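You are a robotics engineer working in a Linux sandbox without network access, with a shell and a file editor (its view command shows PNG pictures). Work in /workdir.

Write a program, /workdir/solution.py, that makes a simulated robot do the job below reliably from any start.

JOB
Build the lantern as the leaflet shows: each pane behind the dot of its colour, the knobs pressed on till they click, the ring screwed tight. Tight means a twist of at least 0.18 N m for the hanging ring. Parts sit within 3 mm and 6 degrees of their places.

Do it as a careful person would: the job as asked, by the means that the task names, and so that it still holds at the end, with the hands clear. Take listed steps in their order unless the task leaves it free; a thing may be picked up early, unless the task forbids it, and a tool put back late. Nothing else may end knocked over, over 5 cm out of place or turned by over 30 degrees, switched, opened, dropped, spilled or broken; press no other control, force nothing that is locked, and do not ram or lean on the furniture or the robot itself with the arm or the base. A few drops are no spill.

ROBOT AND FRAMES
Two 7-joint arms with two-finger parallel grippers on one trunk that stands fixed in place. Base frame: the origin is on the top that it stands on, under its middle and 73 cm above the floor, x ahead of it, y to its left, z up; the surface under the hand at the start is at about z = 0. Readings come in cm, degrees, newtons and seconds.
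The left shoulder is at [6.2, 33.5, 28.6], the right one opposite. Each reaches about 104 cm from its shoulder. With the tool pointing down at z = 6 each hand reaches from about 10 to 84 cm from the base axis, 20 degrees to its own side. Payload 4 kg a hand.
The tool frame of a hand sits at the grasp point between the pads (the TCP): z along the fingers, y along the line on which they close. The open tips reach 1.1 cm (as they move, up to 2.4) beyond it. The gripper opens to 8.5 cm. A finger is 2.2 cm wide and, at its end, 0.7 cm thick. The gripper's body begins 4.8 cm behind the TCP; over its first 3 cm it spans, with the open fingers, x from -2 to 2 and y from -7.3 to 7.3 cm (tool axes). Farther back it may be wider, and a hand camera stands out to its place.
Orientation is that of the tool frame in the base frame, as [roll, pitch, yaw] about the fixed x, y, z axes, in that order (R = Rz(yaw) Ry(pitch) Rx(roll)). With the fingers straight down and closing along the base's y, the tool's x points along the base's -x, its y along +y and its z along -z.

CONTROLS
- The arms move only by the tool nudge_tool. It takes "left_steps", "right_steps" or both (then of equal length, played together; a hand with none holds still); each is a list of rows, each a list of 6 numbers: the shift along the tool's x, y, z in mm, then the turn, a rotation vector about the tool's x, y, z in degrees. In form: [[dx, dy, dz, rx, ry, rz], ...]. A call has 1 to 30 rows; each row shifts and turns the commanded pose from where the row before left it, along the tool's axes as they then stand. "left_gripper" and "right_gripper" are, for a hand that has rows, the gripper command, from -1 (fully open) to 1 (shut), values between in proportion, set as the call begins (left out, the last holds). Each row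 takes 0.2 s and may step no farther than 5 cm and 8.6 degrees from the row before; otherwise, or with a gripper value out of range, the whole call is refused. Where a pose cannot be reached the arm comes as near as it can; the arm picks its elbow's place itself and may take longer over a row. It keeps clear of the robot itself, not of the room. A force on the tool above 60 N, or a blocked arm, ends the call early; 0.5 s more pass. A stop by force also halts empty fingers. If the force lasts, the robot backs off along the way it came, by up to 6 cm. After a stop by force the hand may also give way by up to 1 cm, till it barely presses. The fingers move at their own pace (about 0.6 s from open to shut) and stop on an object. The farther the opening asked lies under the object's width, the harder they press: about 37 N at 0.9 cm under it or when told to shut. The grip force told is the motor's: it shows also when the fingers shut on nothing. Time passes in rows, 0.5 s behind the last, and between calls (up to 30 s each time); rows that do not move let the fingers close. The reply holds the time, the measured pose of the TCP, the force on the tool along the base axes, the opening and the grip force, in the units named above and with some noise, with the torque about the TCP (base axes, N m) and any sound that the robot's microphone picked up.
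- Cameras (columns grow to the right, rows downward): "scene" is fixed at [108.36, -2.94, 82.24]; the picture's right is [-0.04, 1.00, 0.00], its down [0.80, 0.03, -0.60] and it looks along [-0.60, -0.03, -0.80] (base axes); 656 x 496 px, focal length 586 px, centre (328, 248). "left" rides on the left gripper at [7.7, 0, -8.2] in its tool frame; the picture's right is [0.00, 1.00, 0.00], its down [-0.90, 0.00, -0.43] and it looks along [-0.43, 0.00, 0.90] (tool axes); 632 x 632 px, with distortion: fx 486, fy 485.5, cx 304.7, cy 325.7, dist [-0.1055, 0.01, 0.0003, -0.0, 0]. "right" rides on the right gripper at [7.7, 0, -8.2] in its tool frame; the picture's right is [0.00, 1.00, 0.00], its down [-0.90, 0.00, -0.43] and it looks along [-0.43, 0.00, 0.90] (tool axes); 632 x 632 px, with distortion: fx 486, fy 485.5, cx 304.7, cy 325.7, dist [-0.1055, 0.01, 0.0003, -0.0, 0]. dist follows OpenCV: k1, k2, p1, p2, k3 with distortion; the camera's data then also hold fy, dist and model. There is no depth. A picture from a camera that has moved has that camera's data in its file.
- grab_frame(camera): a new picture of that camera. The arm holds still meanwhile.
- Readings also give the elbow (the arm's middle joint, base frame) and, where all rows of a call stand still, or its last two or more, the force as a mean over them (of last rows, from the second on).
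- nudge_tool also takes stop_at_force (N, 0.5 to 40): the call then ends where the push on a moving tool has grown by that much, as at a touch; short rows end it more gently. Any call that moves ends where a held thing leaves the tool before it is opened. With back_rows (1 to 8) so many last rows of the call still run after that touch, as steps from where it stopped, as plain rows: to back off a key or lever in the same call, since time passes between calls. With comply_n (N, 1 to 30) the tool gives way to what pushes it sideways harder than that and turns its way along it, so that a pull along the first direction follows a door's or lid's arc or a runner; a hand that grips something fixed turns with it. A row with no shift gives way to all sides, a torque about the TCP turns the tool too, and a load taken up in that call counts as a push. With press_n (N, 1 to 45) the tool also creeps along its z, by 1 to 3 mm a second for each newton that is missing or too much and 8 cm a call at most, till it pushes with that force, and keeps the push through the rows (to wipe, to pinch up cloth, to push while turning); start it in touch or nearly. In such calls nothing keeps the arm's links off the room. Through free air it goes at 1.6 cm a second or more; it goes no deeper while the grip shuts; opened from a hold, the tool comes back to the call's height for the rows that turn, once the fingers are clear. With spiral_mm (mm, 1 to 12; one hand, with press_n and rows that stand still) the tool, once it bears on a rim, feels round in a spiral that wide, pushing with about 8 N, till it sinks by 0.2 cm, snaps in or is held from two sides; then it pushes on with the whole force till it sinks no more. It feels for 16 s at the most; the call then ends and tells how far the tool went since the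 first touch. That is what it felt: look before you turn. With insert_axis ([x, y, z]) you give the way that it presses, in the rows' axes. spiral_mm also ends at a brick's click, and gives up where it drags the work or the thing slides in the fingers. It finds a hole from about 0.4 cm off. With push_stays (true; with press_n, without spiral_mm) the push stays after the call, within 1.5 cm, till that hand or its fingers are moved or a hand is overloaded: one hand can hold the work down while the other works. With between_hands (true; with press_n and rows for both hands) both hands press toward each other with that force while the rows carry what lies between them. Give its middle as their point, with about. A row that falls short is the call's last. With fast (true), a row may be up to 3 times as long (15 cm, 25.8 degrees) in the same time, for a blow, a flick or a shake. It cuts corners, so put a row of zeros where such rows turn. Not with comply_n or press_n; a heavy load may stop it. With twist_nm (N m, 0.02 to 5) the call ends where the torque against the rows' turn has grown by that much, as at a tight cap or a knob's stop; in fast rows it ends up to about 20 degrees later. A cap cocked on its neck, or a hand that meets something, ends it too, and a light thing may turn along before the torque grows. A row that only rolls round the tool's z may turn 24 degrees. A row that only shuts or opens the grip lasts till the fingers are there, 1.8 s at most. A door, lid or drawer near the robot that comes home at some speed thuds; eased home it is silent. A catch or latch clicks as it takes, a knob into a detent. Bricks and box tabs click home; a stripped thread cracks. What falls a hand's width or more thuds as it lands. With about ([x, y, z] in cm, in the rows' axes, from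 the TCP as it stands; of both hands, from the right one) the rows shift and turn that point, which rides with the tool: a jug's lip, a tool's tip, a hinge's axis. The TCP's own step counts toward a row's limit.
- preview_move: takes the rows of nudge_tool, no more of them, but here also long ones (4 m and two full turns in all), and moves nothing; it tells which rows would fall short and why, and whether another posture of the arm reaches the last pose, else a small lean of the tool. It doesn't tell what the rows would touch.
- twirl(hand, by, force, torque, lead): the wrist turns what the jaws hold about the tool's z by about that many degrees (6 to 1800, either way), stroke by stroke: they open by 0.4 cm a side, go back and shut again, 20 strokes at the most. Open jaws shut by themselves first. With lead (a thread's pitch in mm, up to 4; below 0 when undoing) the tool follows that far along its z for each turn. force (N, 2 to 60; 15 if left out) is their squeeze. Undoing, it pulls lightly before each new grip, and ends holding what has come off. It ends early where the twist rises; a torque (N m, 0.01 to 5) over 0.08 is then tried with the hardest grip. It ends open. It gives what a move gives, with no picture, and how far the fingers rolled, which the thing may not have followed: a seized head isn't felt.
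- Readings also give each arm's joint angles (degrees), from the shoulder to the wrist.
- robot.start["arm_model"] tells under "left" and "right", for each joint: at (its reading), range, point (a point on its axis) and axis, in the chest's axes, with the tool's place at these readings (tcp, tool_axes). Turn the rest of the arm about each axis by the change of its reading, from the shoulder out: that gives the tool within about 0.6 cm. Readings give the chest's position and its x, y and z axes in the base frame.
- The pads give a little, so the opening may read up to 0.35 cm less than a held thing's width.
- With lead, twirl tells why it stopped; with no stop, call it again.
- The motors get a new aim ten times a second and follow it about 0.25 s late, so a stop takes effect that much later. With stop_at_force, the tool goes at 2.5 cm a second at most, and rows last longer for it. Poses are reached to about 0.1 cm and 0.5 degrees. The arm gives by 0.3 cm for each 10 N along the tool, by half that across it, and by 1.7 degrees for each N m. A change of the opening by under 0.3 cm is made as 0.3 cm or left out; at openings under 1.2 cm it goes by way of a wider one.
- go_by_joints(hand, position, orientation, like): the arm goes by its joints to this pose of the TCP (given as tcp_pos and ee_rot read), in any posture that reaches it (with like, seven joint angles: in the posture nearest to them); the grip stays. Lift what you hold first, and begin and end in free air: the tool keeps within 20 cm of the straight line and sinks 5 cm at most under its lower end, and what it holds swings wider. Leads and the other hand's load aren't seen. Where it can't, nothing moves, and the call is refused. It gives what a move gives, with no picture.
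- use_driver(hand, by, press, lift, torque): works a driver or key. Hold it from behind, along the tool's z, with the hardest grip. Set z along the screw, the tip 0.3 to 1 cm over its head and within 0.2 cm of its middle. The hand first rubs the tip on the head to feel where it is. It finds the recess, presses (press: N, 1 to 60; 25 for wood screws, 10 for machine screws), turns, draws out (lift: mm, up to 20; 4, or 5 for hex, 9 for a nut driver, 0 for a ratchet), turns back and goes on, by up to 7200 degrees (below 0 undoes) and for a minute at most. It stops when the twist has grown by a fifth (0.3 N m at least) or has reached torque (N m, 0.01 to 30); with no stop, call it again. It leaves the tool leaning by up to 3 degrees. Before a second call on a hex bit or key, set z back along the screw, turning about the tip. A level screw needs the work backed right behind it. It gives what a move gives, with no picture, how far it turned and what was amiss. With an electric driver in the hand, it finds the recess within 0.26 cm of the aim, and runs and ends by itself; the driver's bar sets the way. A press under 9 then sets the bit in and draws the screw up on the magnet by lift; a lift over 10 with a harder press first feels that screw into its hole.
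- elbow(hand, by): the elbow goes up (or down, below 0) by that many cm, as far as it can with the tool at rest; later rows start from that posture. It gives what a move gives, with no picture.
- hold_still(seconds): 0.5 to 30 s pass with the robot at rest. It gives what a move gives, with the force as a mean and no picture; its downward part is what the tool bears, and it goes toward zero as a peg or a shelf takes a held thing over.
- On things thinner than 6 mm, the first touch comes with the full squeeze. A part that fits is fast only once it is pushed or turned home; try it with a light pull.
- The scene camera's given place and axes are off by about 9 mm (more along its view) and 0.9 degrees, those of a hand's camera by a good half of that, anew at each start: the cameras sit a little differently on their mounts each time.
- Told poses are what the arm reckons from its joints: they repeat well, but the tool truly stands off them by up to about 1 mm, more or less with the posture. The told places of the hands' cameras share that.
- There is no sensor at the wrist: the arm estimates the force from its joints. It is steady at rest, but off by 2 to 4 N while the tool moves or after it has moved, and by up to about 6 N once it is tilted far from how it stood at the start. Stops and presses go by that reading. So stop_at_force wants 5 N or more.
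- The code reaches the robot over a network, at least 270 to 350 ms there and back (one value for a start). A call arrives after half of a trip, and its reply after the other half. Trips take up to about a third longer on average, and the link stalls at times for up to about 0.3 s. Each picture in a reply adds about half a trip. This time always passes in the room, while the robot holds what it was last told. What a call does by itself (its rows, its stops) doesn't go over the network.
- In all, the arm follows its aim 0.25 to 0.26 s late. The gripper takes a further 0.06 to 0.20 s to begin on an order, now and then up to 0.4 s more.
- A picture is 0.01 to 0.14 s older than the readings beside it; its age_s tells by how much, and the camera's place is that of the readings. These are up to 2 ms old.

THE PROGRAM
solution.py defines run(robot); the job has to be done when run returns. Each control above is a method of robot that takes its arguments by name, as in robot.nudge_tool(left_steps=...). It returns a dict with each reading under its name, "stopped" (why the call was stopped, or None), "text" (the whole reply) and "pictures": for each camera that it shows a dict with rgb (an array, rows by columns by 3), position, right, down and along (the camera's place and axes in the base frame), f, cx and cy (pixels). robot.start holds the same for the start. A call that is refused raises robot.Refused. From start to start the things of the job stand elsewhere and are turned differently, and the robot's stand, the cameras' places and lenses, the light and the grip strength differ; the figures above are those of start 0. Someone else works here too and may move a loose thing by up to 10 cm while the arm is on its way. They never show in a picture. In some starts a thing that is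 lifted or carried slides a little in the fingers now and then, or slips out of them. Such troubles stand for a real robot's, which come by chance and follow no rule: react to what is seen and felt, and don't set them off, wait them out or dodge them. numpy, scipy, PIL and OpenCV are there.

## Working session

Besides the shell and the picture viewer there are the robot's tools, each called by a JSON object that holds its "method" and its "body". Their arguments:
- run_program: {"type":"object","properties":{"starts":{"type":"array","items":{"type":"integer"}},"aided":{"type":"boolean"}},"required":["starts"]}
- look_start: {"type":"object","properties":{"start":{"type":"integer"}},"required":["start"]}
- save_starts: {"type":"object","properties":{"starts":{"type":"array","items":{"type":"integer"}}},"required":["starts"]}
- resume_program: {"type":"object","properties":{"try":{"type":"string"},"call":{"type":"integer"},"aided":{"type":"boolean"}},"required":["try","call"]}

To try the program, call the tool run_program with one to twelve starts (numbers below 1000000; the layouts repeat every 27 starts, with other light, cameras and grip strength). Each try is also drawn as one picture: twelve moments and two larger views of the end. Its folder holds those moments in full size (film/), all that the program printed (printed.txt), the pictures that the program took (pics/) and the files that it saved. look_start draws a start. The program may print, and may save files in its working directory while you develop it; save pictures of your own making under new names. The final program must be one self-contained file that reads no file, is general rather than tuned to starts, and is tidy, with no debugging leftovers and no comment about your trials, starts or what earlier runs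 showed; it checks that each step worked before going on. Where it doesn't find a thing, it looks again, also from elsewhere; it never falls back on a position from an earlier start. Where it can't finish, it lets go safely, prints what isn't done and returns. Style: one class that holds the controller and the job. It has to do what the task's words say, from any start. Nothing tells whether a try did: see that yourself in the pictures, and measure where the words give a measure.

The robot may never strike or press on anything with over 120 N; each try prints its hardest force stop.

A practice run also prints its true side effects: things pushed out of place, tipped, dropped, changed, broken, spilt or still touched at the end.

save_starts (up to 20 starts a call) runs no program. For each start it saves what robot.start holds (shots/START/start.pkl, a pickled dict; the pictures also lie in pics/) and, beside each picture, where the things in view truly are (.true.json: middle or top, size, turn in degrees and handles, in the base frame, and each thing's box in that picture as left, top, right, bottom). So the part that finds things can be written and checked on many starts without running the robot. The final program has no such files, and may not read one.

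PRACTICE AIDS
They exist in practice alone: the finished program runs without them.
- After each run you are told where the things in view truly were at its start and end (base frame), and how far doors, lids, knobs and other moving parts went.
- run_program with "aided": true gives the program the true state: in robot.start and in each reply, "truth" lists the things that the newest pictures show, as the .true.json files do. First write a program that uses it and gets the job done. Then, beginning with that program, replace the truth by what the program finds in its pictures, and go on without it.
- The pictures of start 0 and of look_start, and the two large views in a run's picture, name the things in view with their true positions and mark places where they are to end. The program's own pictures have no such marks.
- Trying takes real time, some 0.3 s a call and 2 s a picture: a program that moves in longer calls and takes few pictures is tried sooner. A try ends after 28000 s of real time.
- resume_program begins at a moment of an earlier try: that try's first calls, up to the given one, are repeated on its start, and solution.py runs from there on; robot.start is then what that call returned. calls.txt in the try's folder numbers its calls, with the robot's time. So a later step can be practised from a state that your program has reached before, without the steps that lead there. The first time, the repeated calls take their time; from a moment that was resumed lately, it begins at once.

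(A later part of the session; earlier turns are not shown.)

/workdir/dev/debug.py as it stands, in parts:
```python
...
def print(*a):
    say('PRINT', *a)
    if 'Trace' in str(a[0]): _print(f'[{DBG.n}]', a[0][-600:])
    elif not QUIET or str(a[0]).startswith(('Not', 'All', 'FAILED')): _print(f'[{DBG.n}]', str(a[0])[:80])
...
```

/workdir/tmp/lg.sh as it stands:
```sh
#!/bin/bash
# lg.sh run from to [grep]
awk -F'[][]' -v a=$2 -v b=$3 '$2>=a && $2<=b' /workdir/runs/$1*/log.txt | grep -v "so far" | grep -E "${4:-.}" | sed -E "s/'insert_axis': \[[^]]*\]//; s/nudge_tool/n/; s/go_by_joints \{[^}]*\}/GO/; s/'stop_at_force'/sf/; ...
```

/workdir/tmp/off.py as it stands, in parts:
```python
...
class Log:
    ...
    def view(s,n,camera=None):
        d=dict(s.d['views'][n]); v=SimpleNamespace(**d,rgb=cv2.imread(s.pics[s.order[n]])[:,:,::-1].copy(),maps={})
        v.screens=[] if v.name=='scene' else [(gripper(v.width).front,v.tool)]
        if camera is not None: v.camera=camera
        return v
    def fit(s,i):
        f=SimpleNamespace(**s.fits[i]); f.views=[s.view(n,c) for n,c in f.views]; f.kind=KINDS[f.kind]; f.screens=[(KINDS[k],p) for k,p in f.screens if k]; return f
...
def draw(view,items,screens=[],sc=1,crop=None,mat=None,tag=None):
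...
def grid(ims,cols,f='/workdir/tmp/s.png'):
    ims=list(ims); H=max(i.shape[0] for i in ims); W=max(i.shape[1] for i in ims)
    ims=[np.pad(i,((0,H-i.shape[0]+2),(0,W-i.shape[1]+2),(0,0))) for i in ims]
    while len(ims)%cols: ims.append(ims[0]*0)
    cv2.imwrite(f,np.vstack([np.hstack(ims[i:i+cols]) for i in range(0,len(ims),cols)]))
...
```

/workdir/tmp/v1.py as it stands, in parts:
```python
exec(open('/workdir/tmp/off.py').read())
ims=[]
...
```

View /workdir/tmp/s.png

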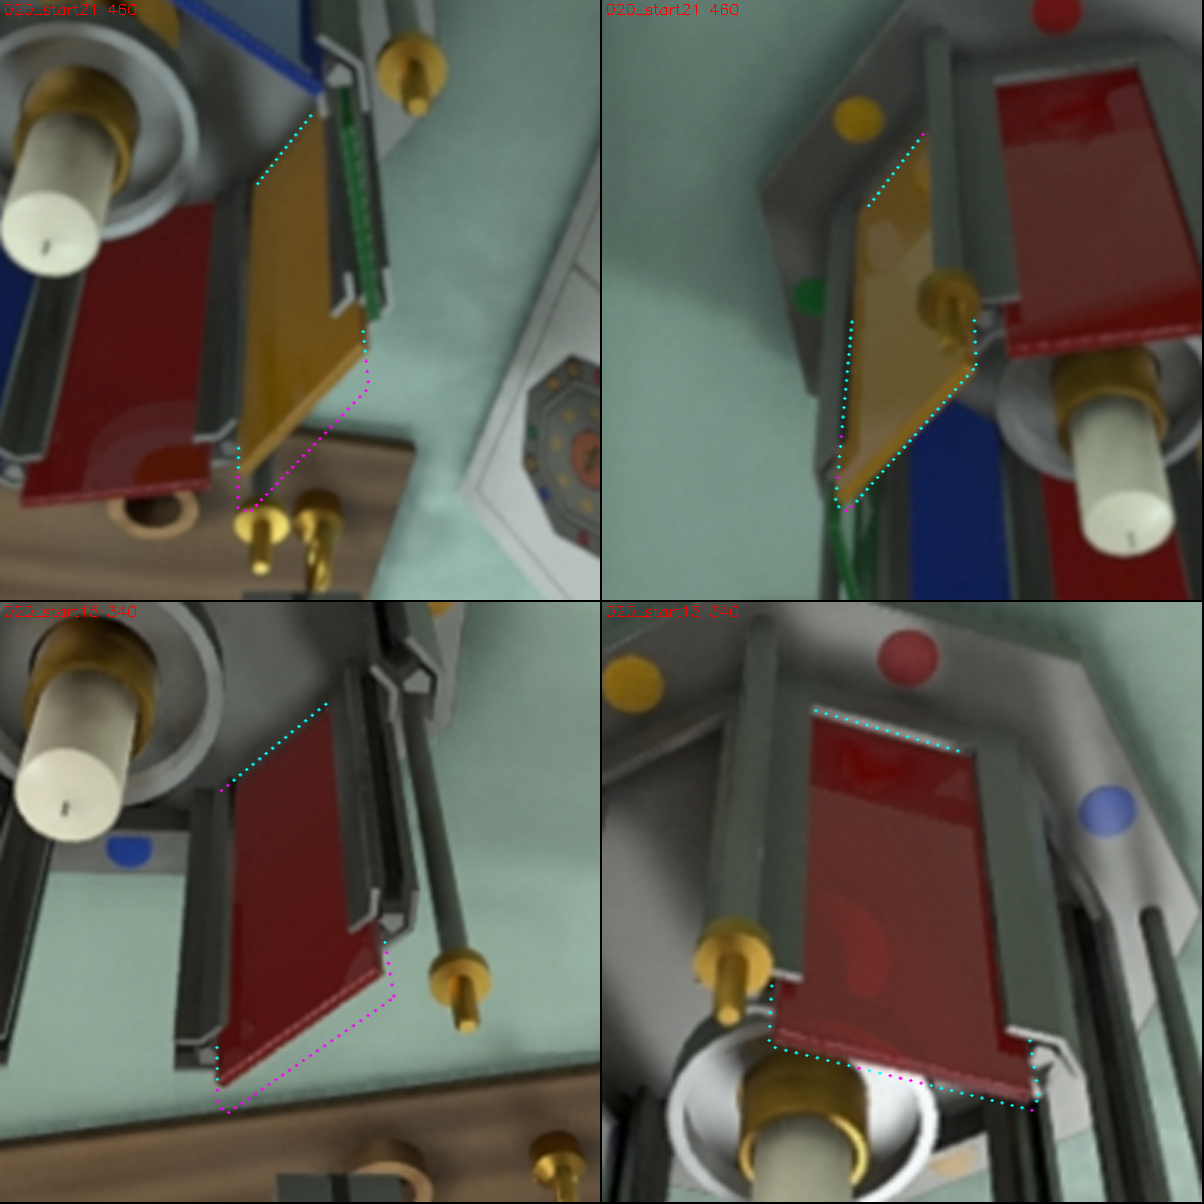

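```bash
cd /workdir; W=170 tmp/lg.sh 019_start68 576 676 | grep -v "GO t" | grep -v "fit#" | grep -E "FORCE|=|PRINT|gripper" | cut -c1-165 | head -60; cat src/c_arm.py
```

```text
[581] n {'right_gripper': 0.19} t 1536.6 [61.6 -36.24 4.52] [178.9 -28.6 -125.1] F [3.3 1.5 0.7] T [-0.05 0.45 -0.25] w 4.4 
[582] = take yellow pane width 4.4 hold [-9.72 0.01 -3.7 ] 
[582] PRINT yellow pane: there is no room to put it down
[588] n {sf: 7.0} t 1553.6 [61.64 -36.22 4.53] [178.6 -28.5 -124.0] F [4.0 -0.6 1.1] T [0.15 0.24 -0.25] w 4.4 stopped in row 12 (right hand): FORCE
[588] = slide_on yellow pane short [0.04 0.02 0.01] 
[589] n {'right_gripper': -0.20} t 1555.2 [61.65 -36.22 4.52] [178.6 -28.5 -124.0] F [4.3 -0.6 0.7] T [0.15 0.22 -0.22] w 5.09 
[590] = set_down 
[590] = let_go 
[590] = plan yellow pane None 
[590] = plan yellow pane None 
[590] = plan yellow pane None 
[590] = plan yellow pane None 
[590] = plan yellow pane None 
[590] = plan yellow pane None 
[590] = plan yellow pane None 
[590] = plan yellow pane None 
[593] n {'right_gripper': 1.0} t 1567.1 [66.43 -35.03 20.46] [179.8 -19.9 -44.9] F [3.7 1.1 1.3] T [0.06 0.17 -0.09] w 0.0 
[597] = shove yellow pane 
[597] = install yellow pane 
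[604] = spot yellow pane True (64.84 -25.73 3.50 tilt 104.7 yaw -45.3 ax -133) q 0.90 
[604] = search yellow pane 
[604] = plan yellow pane None 
[604] = plan yellow pane None 
[604] = plan yellow pane None 
[604] = plan yellow pane None 
[604] = plan yellow pane cost 5.91 right h 10.8 hold [ 8.04 -0.39 -5.82] axis [-0.71 0.04 0.7 ] 
[605] n {'right_gripper': -1.0} t 1607.0 [57.43 -29.73 24.14] [180.0 -5.4 79.8] F [2.4 1.4 0.6] T [-0.22 0.09 -0.01] w 8.51 
[609] n {'right_gripper': -0.41} t 1620.8 [59.99 -31.14 19.62] [-179.8 29.9 45.4] F [4.3 -1.8 0.4] T [0.3 0.27 -0.33] w 6.05 
[614] n {sf: 7.0} t 1633.9 [58.16 -33.05 2.21] [-179.4 29.2 45.5] F [3.1 -0.3 0.2] T [0.14 0.12 -0.09] w 6.05 stopped in row 8 (right hand): FORCE
[616] n {'right_gripper': 0.19} t 1636.9 [58.18 -33.05 2.51] [-179.4 29.2 45.5] F [3.0 0.0 -1.0] T [0.08 0.22 -0.45] w 4.45 
[617] = take yellow pane width 4.4 hold [ 8.06 -0.38 -5.74] 
[623] n {sf: 7.0} t 1659.6 [82.89 -44.69 2.86] [174.5 29.7 126.6] F [3.9 1.3 2.4] T [0.21 0.4 0.07] w 4.4 stopped in row 12 (right hand): FORCE
[623] = slide_on yellow pane short [ 0.26 -0.16 0.67] 
[624] n {'right_gripper': -0.21} t 1661.2 [82.89 -44.69 2.85] [174.5 29.7 126.7] F [4.3 1.3 1.7] T [0.22 0.42 0.05] w 5.2 
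[625] = set_down 
[625] = install yellow pane 
[625] = plan yellow pane None 
[625] = plan yellow pane None 
[625] = plan yellow pane None 
[625] = plan yellow pane None 
[625] = plan yellow pane cost 6.72 right h 10.8 hold [-5.81 0.39 -7.42] axis [ 0.5 -0.04 0.86] 
[626] n {'right_gripper': -1.0} t 1665.8 [81.83 -43.69 5.42] [174.5 29.7 126.7] F [3.4 1.4 1.7] T [0.26 0.24 0.03] w 8.48 
[633] n {'right_gripper': -0.41} t 1690.1 [80.25 -42.04 19.69] [-179.8 -44.9 -49.1] F [3.8 1.9 0.4] T [0.18 0.13 -0.15] w 6.0 
[638] n {sf: 7.0} t 1703.1 [82.77 -44.69 2.32] [177.4 -44.1 -45.9] F [4.6 0.9 1.0] T [0.43 0.23 -0.16] w 6.0 stopped in row 6 (right hand): FORCE
[640] n {'right_gripper': 0.19} t 1705.9 [82.66 -44.62 2.71] [176.4 -43.9 -45.2] F [5.8 1.5 -0.1] T [0.32 0.21 -0.21] w 4.4 
[641] = take yellow pane width 4.4 hold [-6.15 0.41 -7.05] 
[647] n {sf: 7.0} t 1724.2 [90.55 -34.01 5.33] [179.6 -44.1 -14.4] F [3.8 2.0 1.0] T [0.24 -0.03 0.13] w 4.4 stopped in row 4 (right hand): FORCE
[649] n {sf: 7.0} t 1735.0 [90.84 -34.73 5.3] [-179.7 -44.7 -14.5] F [2.8 3.3 2.0] T [0.23 0.15 -0.12] w 4.4 stopped in row 4 (right hand): FORCE
[649] = slide_on yellow pane short [ 0.36 -0.75 2.2 ] 
[650] n {'right_gripper': -0.20} t 1736.6 [90.86 -34.72 5.29] [-179.7 -44.7 -14.5] F [4.1 3.5 0.6] T [0.17 0.21 -0.16] w 5.15 
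[651] = set_down 
[651] = install yellow pane 
[651] = plan yellow pane None 
[651] = plan yellow pane None 
[651] = plan yellow pane None 
[651] = plan yellow pane None 
[651] = plan yellow pane cost 6.73 right h 10.8 hold [-5.81 0.39 -7.42] axis [ 0.5 -0.04 0.86] 
[652] n {'right_gripper': -1.0} t 1740.7 [88.81 -34.17 7.39] [-179.7 -44.7 -14.5] F [4.0 1.5 0.9] T [0.46 0.19 0.11] w 8.51 
[657] n {'right_gripper': -0.41} t 1754.8 [87.32 -33.64 19.69] [179.9 -45.0 -17.3] F [3.9 1.5 0.1] T [0.3 0.04 0.01] w 6.05 
[663] n {'right_gripper': 0.19} t 1769.7 [90.57 -34.36 4.07] [163.9 -58.8 -4.2] F [2.6 3.8 4.2] T [0.52 -0.07 0.04] w 4.45 


# ---------------------------------------------------------------- the arm

WRIST, LINK_RADIUS = 31.0, 6.5
COLUMN = lathe(*[(7.5, height) for height in range(0, 60, 3)], sides=16)
STILL = [0.0] * 6
LOWEST_JOINTS = np.array([-165, -120, -170, 14, -170, 12, -165])
HIGHEST_JOINTS = np.array([165, 120, 170, 141, 170, 113, 165])


def read_arm(start, hand):
    """An arm's joint axes in the base frame, which way its last joint rolls the tool, and points on the
    columns that carry the arms."""
    told = start['arm_model'][hand]
    chest = pose_of(start['chest position'], *np.array(start['chest axes'], float)[1:])
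    points = carry(chest, told['point'])
    return SimpleNamespace(
        at=told['at'], points=points, axes=[unit(chest[:3, :3] @ axis) for axis in told['axis']],
        shoulder=np.array([*points[0, :2], points[1, 2]]), floor=np.zeros(GRID.shape[:2]),
        columns=np.vstack([COLUMN + points[0] * [1, side, 0] for side in (1, -1)]),
        spin=np.sign(np.dot(told['axis'][6], told['tool_axes'][2])),
        tool=chest @ pose_of(told['tcp'], *np.array(told['tool_axes'], float)[1:]))


def forward(arm, joints):
    """The tool's pose at these joint angles, with each joint's axis and a point on it."""
    pose, axes, points = np.eye(4), [], []
    for axis, point, at, joint in zip(arm.axes, arm.points, arm.at, joints):
        axes.append(pose[:3, :3] @ axis)
        points.append(carry(pose, point))
        step = turn(axis, joint - at)
        step[:3, 3] = point - step[:3, :3] @ point
        pose = pose @ step
    return pose @ arm.tool, np.array(axes), np.array(points)


def wrist_from_shoulder(arm, tool):
    return tool[:3, 3] - WRIST * tool[:3, 2] - arm.shoulder


def spare(joints):
    return np.minimum(joints - LOWEST_JOINTS, HIGHEST_JOINTS - joints)


def links_clear(arm, points):
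    """Whether the upper arm and the forearm stay above the arm's floor, given the points of its joints."""
    links = np.vstack([np.linspace(arm.shoulder, points[3], 8)[2:], np.linspace(points[3], points[5], 6)])
    return bool(np.all(links[:, 2] > arm.floor[cells(links)]))


def solve(arm, tool):
    """Joint angles with the elbow up that reach a tool pose, all but the last within limits and with the
    links clear of the room; or None."""
    wrist = wrist_from_shoulder(arm, tool)
    if not 22 < np.linalg.norm(wrist) < 74:
        return None
    joints = np.array([np.sign(arm.axes[0][2]) * bearing(wrist), 30, 0, 80, 0, 70, 0])
    pose, axes, _ = forward(arm, joints)
    joints[6] = bearing(tool[:3, 0] @ pose[:3, :3]) * np.sign(axes[6] @ pose[:3, 2])
    used = [0, 1, 3, 4, 5, 6]
    for _ in range(25):
        pose, axes, points = forward(arm, joints)
        offset, rotation = difference(pose, tool)
        error = np.concatenate([offset, 20 * np.radians(rotation)])
        if np.abs(error).max() < 0.05:
            joints = (joints + 180) % 360 - 180
            return joints if spare(joints)[:6].min() > 0 and links_clear(arm, points) else None
        slopes = np.hstack([np.cross(axes, pose[:3, 3] - points), 20 * axes])[used]
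        step = np.degrees(np.linalg.solve(slopes @ slopes.T + np.eye(6), slopes @ error))
        joints[used] += step * min(1, 30 / np.abs(step).max())
    return None


def strain(arm, tool):
    """How near to its limits the arm comes at a tool pose: 0 when at ease, infinite out of reach."""
    joints = solve(arm, tool) if gap(gripper(OPEN / 2), tool, arm.columns) > 2.5 else None
    if joints is None or spare(joints).min() < 0:
        return math.inf
    return float(np.sum(ramp(spare(joints), 25, 0) ** 2))


def rows_between(start, goal, pace, swing=6.0):
    """Rows for nudge_tool that lead straight from one tool pose to another and come to rest there."""
    offset, rotation = difference(start, goal)
    count = math.ceil(max(np.linalg.norm(offset) / pace, np.linalg.norm(rotation) / swing, 1))
    axes = [between(start, goal, i / count)[:3, :3] for i in range(count)]
    return [(np.concatenate([10 * offset @ a, rotation @ a]) / count).tolist() for a in axes] + [STILL]


def rolls(degrees, step):
    """Rows for nudge_tool that turn the tool about its own axis and come to rest."""
    count = math.ceil(abs(degrees) / step)
    return [[0.0] * 5 + [float(degrees / count)]] * count + [STILL] * 2


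def gap(thing, pose, points):
    """The least distance, up to 3 cm, between a shape at a pose and some points."""
    local = carry(inverse(pose), points)
    near = np.all((local > thing.corners.min(axis=0) - 3) & (local < thing.corners.max(axis=0) + 3), axis=1)
    return float(depth_outside(thing.body, local[near]).min(initial=3.0))


def headroom(thing, pose, heights):
    """How far a shape at a pose stays above a height map."""
    points = carry(pose, np.vstack([thing.skin, thing.corners]))
    return float(np.min(points[:, 2] - heights[cells(points)]))


def backed(tool, length):
    return tool @ shift(-length * Z)


def raised(pose, height):
    return moved(pose, height * Z)


def stands(pose):
    return tilt(pose) < 40
```

```bash
cd /workdir; cat > tmp/v2.py <<'E'
exec(open('/workdir/tmp/off.py').read())
L=Log(sys.argv[1]); ns=[n for n in sorted(L.d['views']) if int(sys.argv[2])<=n<=int(sys.argv[3])]; print(ns)
sz=int(sys.argv[4]) if len(sys.argv)>4 else 400
ims=[]
for n in ns[:12]:
    im=cv2.resize(L.view(n).rgb[:,:,::-1].copy(),(sz,sz),interpolation=cv2.INTER_AREA); cv2.putText(im,str(n),(3,14),0,.5,(0,0,255),1); ims.append(im)
grid(ims,min(len(ims),1300//sz))
E
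python tmp/v2.py 019_start68 606 668 320
```

```text
[607, 611, 621, 630, 635, 645, 655, 659, 668]
```

View /workdir/tmp/s.png

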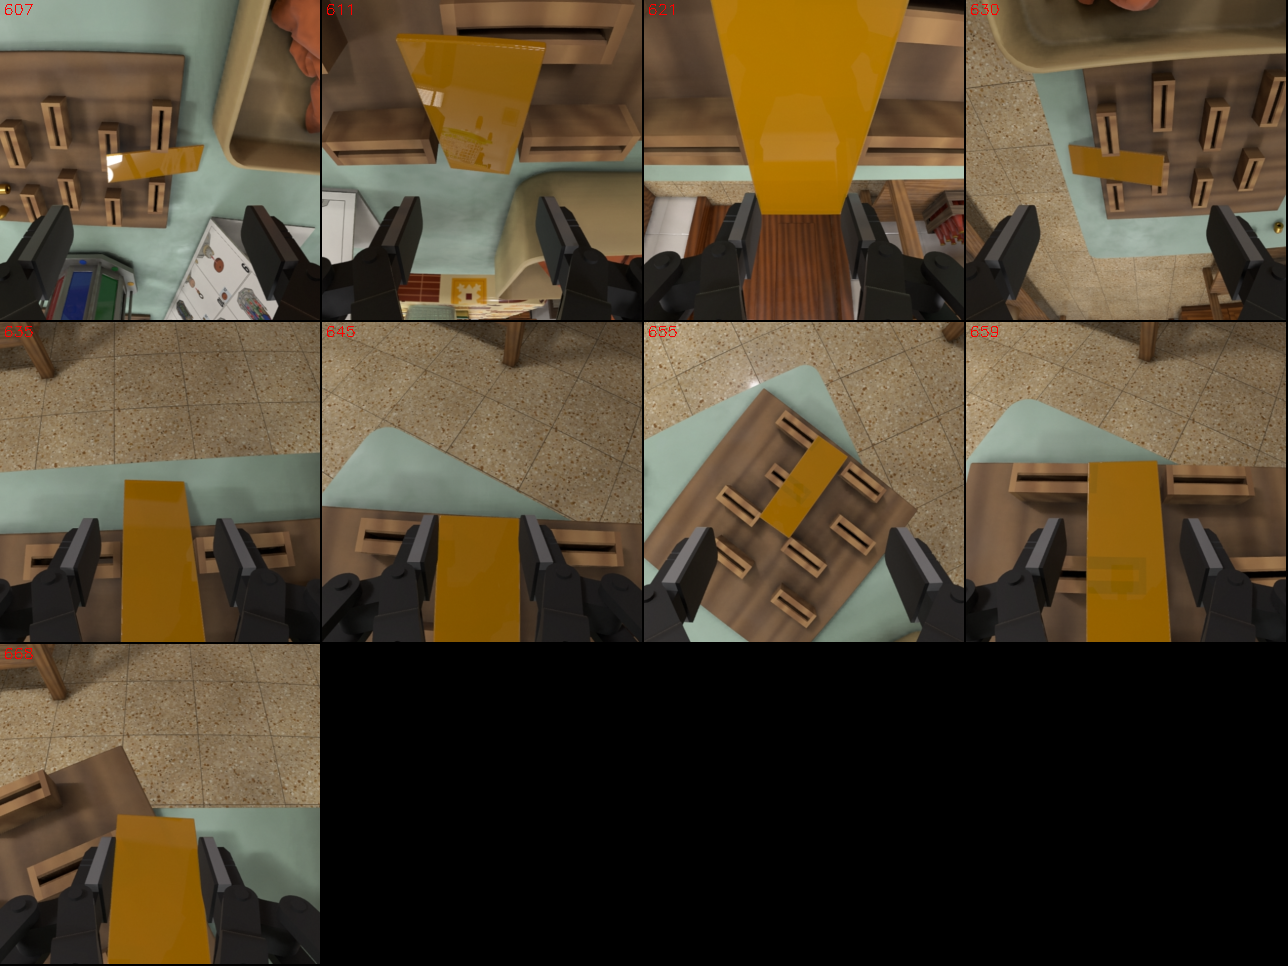

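```bash
cd /workdir; cp -r src tmp/src_bak_020; cat runs/020_start*/log.txt runs/015_start*/log.txt 2>/dev/null | grep PRINT | sed -E 's/^\[[0-9]+\] *PRINT //; s/(red|green|blue|yellow) pane/pane/; s/stopped in row [0-9]+ \([a-z]+ hand\)//; s/; the comm.*//' | cut -c1-90 | sort | uniq -c | sort -rn | head -30; echo; grep -h "= slide_on" runs/020_start*/log.txt | sed -E 's/.*slide_on +short/x/; s/\[[0-9.]+s cpu.*//; s/(red|green|blue|yellow) pane/pane/' | tr -d '[]' | awk '{z=$NF; if (z>0.3) print}' | head -40; grep -c spiral_mm runs/020_start*/log.txt; cat tmp/ed.py; grep -n "self.load\b" src/d_job.py | wc -l
```

```text
     13 ring: the fingers missed it
     12 All parts are fitted.
     10 smoke hood: a move was refused: it found no way there; nothing moved
     10 pane: it can neither be grasped nor pushed
      9 candlestick: it cannot be grasped
      7 ring: the fingers met something
      5 ring: it is not where it was seen before
      4 pane: a move was cut short: : the held thing left the tool
      3 pane: a move was cut short: : the force on the tool changed by as much as was asked
      3 candlestick: a move was cut short: : the held thing left the tool
      2 ring: a move was cut short: : the held thing left the tool
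      2 pane: it does not sit right
      2 candlestick: it is not where it was seen before
      1 smoke hood: a move was cut short: : the held thing left the tool
      1 roof: the lantern does not stay put
      1 roof: its seat cannot be reached
      1 roof: a swing was cut short: stopped (left hand): the held thing left the tool
      1 ring: it has slipped out of the fingers
      1 ring: it has not caught the thread
      1 ring: it does not sit right
      1 ring: a swing was cut short: stopped (right hand): the held thing left the tool
      1 pane: it does not go onto its seat
      1 knob: there is no room to put it down
      1 Traceback (most recent call last):
      1 Stopped: the smoke hood could not be fitted.
      1 Stopped: the candlestick could not be fitted.
      1 Not sure: a knob did not click.
      1 Not fitted: smoke hood, ring.
      1 Not fitted: ring.
      1 Not fitted: pane, roof, knob, knob, knob, knob, crown, smoke hood, ring.

645  = slide_on ring short -0.06  0.06  0.75 
149  = slide_on pane short -0.04  0.13  0.39 
333  = slide_on pane short -0.06  0.04  0.31 
680  = slide_on ring short 0.   0.13 0.78 
417   = slide_on knob short 0.06 0.05 0.35 
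623  = slide_on ring short -0.02 -0.01  0.69 
806  = slide_on ring short -0.03 -0.01  0.77 
570  = slide_on ring short -0.01  0.04  0.71 
216  = slide_on pane short 0.01 0.03 0.56 
335  = slide_on pane short -0.02 -0.    0.91 
376  = slide_on pane short  0.16  0.24 10.61 
387  = slide_on pane short  0.12  0.2  10.58 
398  = slide_on pane short  0.15 -0.36 10.49 
409  = slide_on pane short -0.09  0.22 10.47 
437  = slide_on knob short  0.06 -0.    0.32 
534  = slide_on smoke hood short  0.02 -0.02  0.31 
559  = slide_on ring short  0.03 -0.01  0.65 
125  = slide_on candle short -0.03 -0.01  0.31 
521  = slide_on smoke hood short 0.03 0.02 0.36 
549  = slide_on ring short  0.02 -0.02  0.66 
195  = slide_on pane short 0.07 0.01 0.47 
172  = slide_on pane short 0.02 0.09 0.58 
198  = slide_on pane short  0.   -0.01  0.32 
726  = slide_on ring short 0.07 0.04 0.66 
runs/020_start13/log.txt:0
runs/020_start15/log.txt:3
runs/020_start17/log.txt:0
runs/020_start19/log.txt:0
runs/020_start20/log.txt:0
runs/020_start21/log.txt:4
runs/020_start22/log.txt:1
runs/020_start23/log.txt:0
runs/020_start25/log.txt:0
runs/020_start8/log.txt:0
def edit(path, *pairs):
    p='/workdir/'+path; s=open(p).read()
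    for a,b in zip(pairs[::2],pairs[1::2]):
        assert s.count(a)==1, (s.count(a), a)
        s=s.replace(a,b)
    open(p,'w').write(s)
def method(name, new, path='src/d_job.py', indent='    '):
    "replace a def (method or function) by new text"
    import re
    p='/workdir/'+path; s=open(p).read()
    m=re.search(r'^'+indent+r'def '+name+r'\(.*?(?=^'+(indent+r'(?:def |@|# ---)|^\S' if indent else r'(?!\s|$)')+r'|\Z)', s, re.S|re.M)
    assert m, name
    old=m.group(0); tail=old[len(old.rstrip('\n')):]
    s=s[:m.start()]+(new.strip('\n')+tail if new.strip() else '')+s[m.end():]
    open(p,'w').write(s)
32
```

```bash
cd /workdir; cat tmp/mock.py; grep -h "= twist_borne\|= push_home" runs/020_start*/log.txt | sed -E 's/\[[0-9.]+s cpu.*//; s/^\[[0-9]+\] *//' | sort | uniq -c | sort -rn | head -40; grep -h "60\b.*N\|above" runs/020_start25/log.txt | cut -c1-250 | head
```

```text
exec(open('/workdir/tmp/t6.py').read().split("if __name__")[0])
class Mock:
    class Refused(Exception): pass
    def __init__(s,b):
        s.b=b; s.T={h:pose_of(b.arms[h].shoulder*[1,1,0]+38*heading(35*g)+40*Z,heading(35*g-90),-Z) for h,g in (('left',1),('right',-1))}; s.w={h:8.5 for h in HANDS}; s.n=0; s.t=0; s.turn=0; s.target=None
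    def rd(s,stopped=None,text=''):
        r=dict(stopped=stopped,text=text,time_s=s.t); s.n+=1
        for h in HANDS:
            T=s.T[h]; a=SimpleNamespace(**{**vars(s.b.arms[h]),'floor':np.zeros(GRID.shape[:2])}); j=solve(a,T)
            if j is None: print('   !! unreachable',h,desc(T)); j=np.zeros(7)
            r.update({h+'_tcp_pos':T[:3,3].tolist(),h+'_ee_rot':Rotation.from_matrix(T[:3,:3]).as_euler('xyz',degrees=True).tolist(),h+'_grip_width':s.w[h],h+'_joint angles':j.tolist(),h+'_ft_force':[-1,-2,20],h+'_wrist_torque':[0,0,.4*(s.turn>2200 and s.w[h]<1)]})
        return r
    def nudge_tool(s,**a):
        h='left' if 'left_steps' in a else 'right'; rows=a[h+'_steps']; json.dumps(a); assert 1<=len(rows)<=30
        if h+'_gripper' in a: s.w[h]=max((1-a[h+'_gripper'])/2*8.5, s.target or 0)
        for r in rows:
            assert np.linalg.norm(r[:3])<=50 and (np.linalg.norm(r[3:])<=8.6 or not any(r[:5]) and abs(r[5])<=24),r
            s.T[h]=s.T[h]@shift(np.array(r[:3])/10)@turn(r[3:]); s.t+=.2
            if 'press_n' in a: s.turn+=r[5]
            if 'twist_nm' in a and s.turn>2200: return s.rd('torque')
        s.t+=1
        return s.rd(text='heard: snap\n' if a.get('press_n',0)>30 else '')
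    def go_by_joints(s,**a):
        json.dumps(a); T=shift(a['position']); T[:3,:3]=Rotation.from_euler('xyz',a['orientation'],degrees=True).as_matrix(); s.T[a['hand']]=T; s.t+=3; return s.rd()
    def hold_still(s,seconds): s.t+=1; return s.rd()
b=builder(sys.argv[1]); m=b.robot=Mock(b); b.reading=m.rd(); b.aimed=b.tool; b.clicked=False; b.doubts=[]
b.search=lambda part:setattr(part,"sure",True); b.survey=lambda:None; b.look=lambda:1; b.refine=lambda part,views:part.pose; b.check_hold=lambda v:None; b.track=lambda v:True
def fit(views,kind,pose,*a,**k): return pose, 0.9-0.01*pose[2,3]
g0=b.grasp
def grasp(way,tool): m.target=way.width; return g0(way,tool)
b.grasp=grasp
r0=b.release
def release(): m.target=None; r0()
b.release=release
i0=b.install
def install(part,step): i0(part,step); print(part.kind.name,bool(part.seat),m.n,round(m.t),flush=True)
b.install=install
s0=b.slide_on; fails=[2,9,10]; cnt=[0]
def slide_on(goal,tool):
    cnt[0]+=1
    if cnt[0] in fails and goal.host: raise RuntimeError('test')
    return s0(goal,tool)+(0.5 if cnt[0] in (4,5) else 0)
b.slide_on=slide_on
b.run()
     36 = push_home knob clicked True 
      2 = twist_borne  0.45 
      2 = twist_borne  0.36 
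      2 = twist_borne  0.02 
      1 = twist_borne  0.57 
      1 = twist_borne  0.54 
      1 = twist_borne  0.49 
      1 = twist_borne  0.48 
      1 = twist_borne  0.46 
      1 = twist_borne  0.43 
      1 = twist_borne  0.42 
      1 = twist_borne  0.41 
      1 = twist_borne  0.40 
      1 = twist_borne  0.37 
      1 = twist_borne  0.33 
      1 = twist_borne  0.32 
      1 = push_home yellow pane clicked False 
      1 = push_home red pane clicked False 
[685]   nudge_tool {'right_gripper': 0.5482352941176472} t 1815.7 [35.61, 13.37, 3.82] [179.8, 14.6, 62.9] F [2.5, -1.2, 1.3] T [0.0, 0.54, -0.16] w 2.6 stopped in row 1 (right hand): the force on the tool passed its limit at 60 N (the readings are f
```

```bash
cd /workdir; for r in 020_start25 020_start19 020_start8; do echo == $r; W=150 tmp/lg.sh $r 0 3000 'PRINT|= spot|= take|= shove|= plan.*cost|= set_down' | grep -E "ring" | head -14; done; cat > tmp/v3.py <<'E'
exec(open('/workdir/tmp/off.py').read())
ims=[]
for run in ('020_start25','020_start19','019_start60','019_start68'):
    L=Log(run)
    idx=[i for i,f in enumerate(L.fits) if f['kind']=='ring' and f['n']>100 and len(f['views'])==2]
    f=L.fit(idx[0])
    for v in f.views: ims.append(draw(v,[(f.kind,f.out)],f.screens,1.6 if v is f.views[0] else 1,200 if v is f.views[0] else 320,tag=f'{run} {idx[0]}'))
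grid(ims,4)
E
python tmp/v3.py
```

```text
== 020_start25
[59] = spot ring True (36.62 14.99 1.83 tilt 101.0 yaw -34.5 ax -124) q 0.87 
[566] = plan ring cost 3.20 left h 2.7 hold [-2.74 0. 2.32] axis [ 1. -0. -0.07] 
[580] PRINT ring: the fingers met something
[580] = plan ring cost 3.91 left h 2.7 hold [-2.74 -0. 2.32] axis [ 1. 0. -0.07] 
[594] PRINT ring: the fingers met something
[594] = plan ring cost 4.61 left h 2.7 hold [-2.74 0. 2.32] axis [ 1. -0. -0.07] 
[608] PRINT ring: the fingers met something
[608] = plan ring cost 5.31 left h 2.7 hold [-2.74 -0. 2.32] axis [ 1. 0. -0.07] 
[608] = plan ring cost 0.96 left h 2.7 hold [-2.65 -0. 1.32] axis [0.98 0. 0.19] 
[622] PRINT ring: the fingers met something
[622] = plan ring cost 5.30 left h 2.7 hold [-2.74 0. 2.32] axis [ 1. -0. -0.07] 
[622] = plan ring cost 1.66 left h 2.7 hold [-2.65 0. 1.32] axis [ 0.98 -0. 0.19] 
[636] PRINT ring: the fingers met something
[636] = plan ring cost 5.31 left h 2.7 hold [-2.74 0. 2.32] axis [ 1. -0. -0.07] 
== 020_start19
[59] = spot ring True (35.43 10.47 1.87 tilt 104.1 yaw 37.3 ax -50) q 0.88 
[532] = plan ring cost 1.80 right h 2.7 hold [ 2.77 -0.14 2.05] axis [-1. 0.05 -0.02] 
[550] PRINT ring: the fingers missed it
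[550] = plan ring cost 2.50 right h 2.7 hold [ 2.77 -0.13 2.13] axis [-1. 0.05 -0.04] 
[565] PRINT ring: the fingers met something
[565] = plan ring cost 0.69 left h 2.7 hold [-2.65 0. 1.32] axis [ 0.98 -0. 0.19] 
[582] = take ring width 3.05 hold [-2.66 -0.01 1.3 ] 
[590] = plan ring cost 3.36 right h 2.7 hold [-2.74 0. 2.32] axis [ 1. -0. -0.07] 
[608] = take ring width 3.05 hold [-2.74 0.01 2.35] 
[617] = plan ring cost 0.25 right h 3.1 hold [0. 0. 4.52] axis [ 0. 0. -1.] 
[622] PRINT ring: it is not where it was seen before
[634] = spot ring True (56.77 -5.79 1.03 tilt 101.0 yaw -151.6 ax 118) q 0.96 
[634] = plan ring cost 2.56 right h 2.7 hold [2.38 0. 0.94] axis [-0.9 -0. 0.44] 
[650] = take ring width 3.05 hold [2.43 0. 1. ] 
== 020_start8
[59] = spot ring True (38.55 13.95 1.82 tilt 101.0 yaw -89.9 ax -180) q 0.75 
[544] = plan ring cost 0.97 left h 2.7 hold [ 2.65 -0. 1.32] axis [-0.98 0. 0.19] 
[560] PRINT ring: a move was cut short: stopped in row 2 (left hand): the held thing left the tool; the commanded pose is now the measured one
[572] = spot ring True (38.04 14.11 1.83 tilt 101.0 yaw -89.0 ax -179) q 0.91 
[572] = plan ring cost 1.72 left h 2.7 hold [2.65 0. 1.32] axis [-0.98 -0. 0.19] 
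[588] = take ring width 3.05 hold [2.66 0. 1.31] 
[596] = plan ring cost 3.02 left h 2.7 hold [-2.74 -0. 2.32] axis [ 1. -0. -0.07] 
[613] = take ring width 3.05 hold [-2.7 -0. 2.28] 
[620] PRINT ring: it has slipped out of the fingers
[632] = spot ring True (49.55 5.73 1.02 tilt 101.0 yaw 28.9 ax -61) q 0.96 
[632] = plan ring cost 3.88 left h 2.7 hold [2.38 0. 0.94] axis [-0.9 -0. 0.44] 
[647] = take ring width 3.05 hold [ 2.47 -0.01 0.87] 
[655] = plan ring cost 3.71 left h 2.7 hold [-2.74 0. 2.32] axis [ 1. 0. -0.07] 
[672] = take ring width 3.05 hold [-2.72 0.01 2.31] 
```

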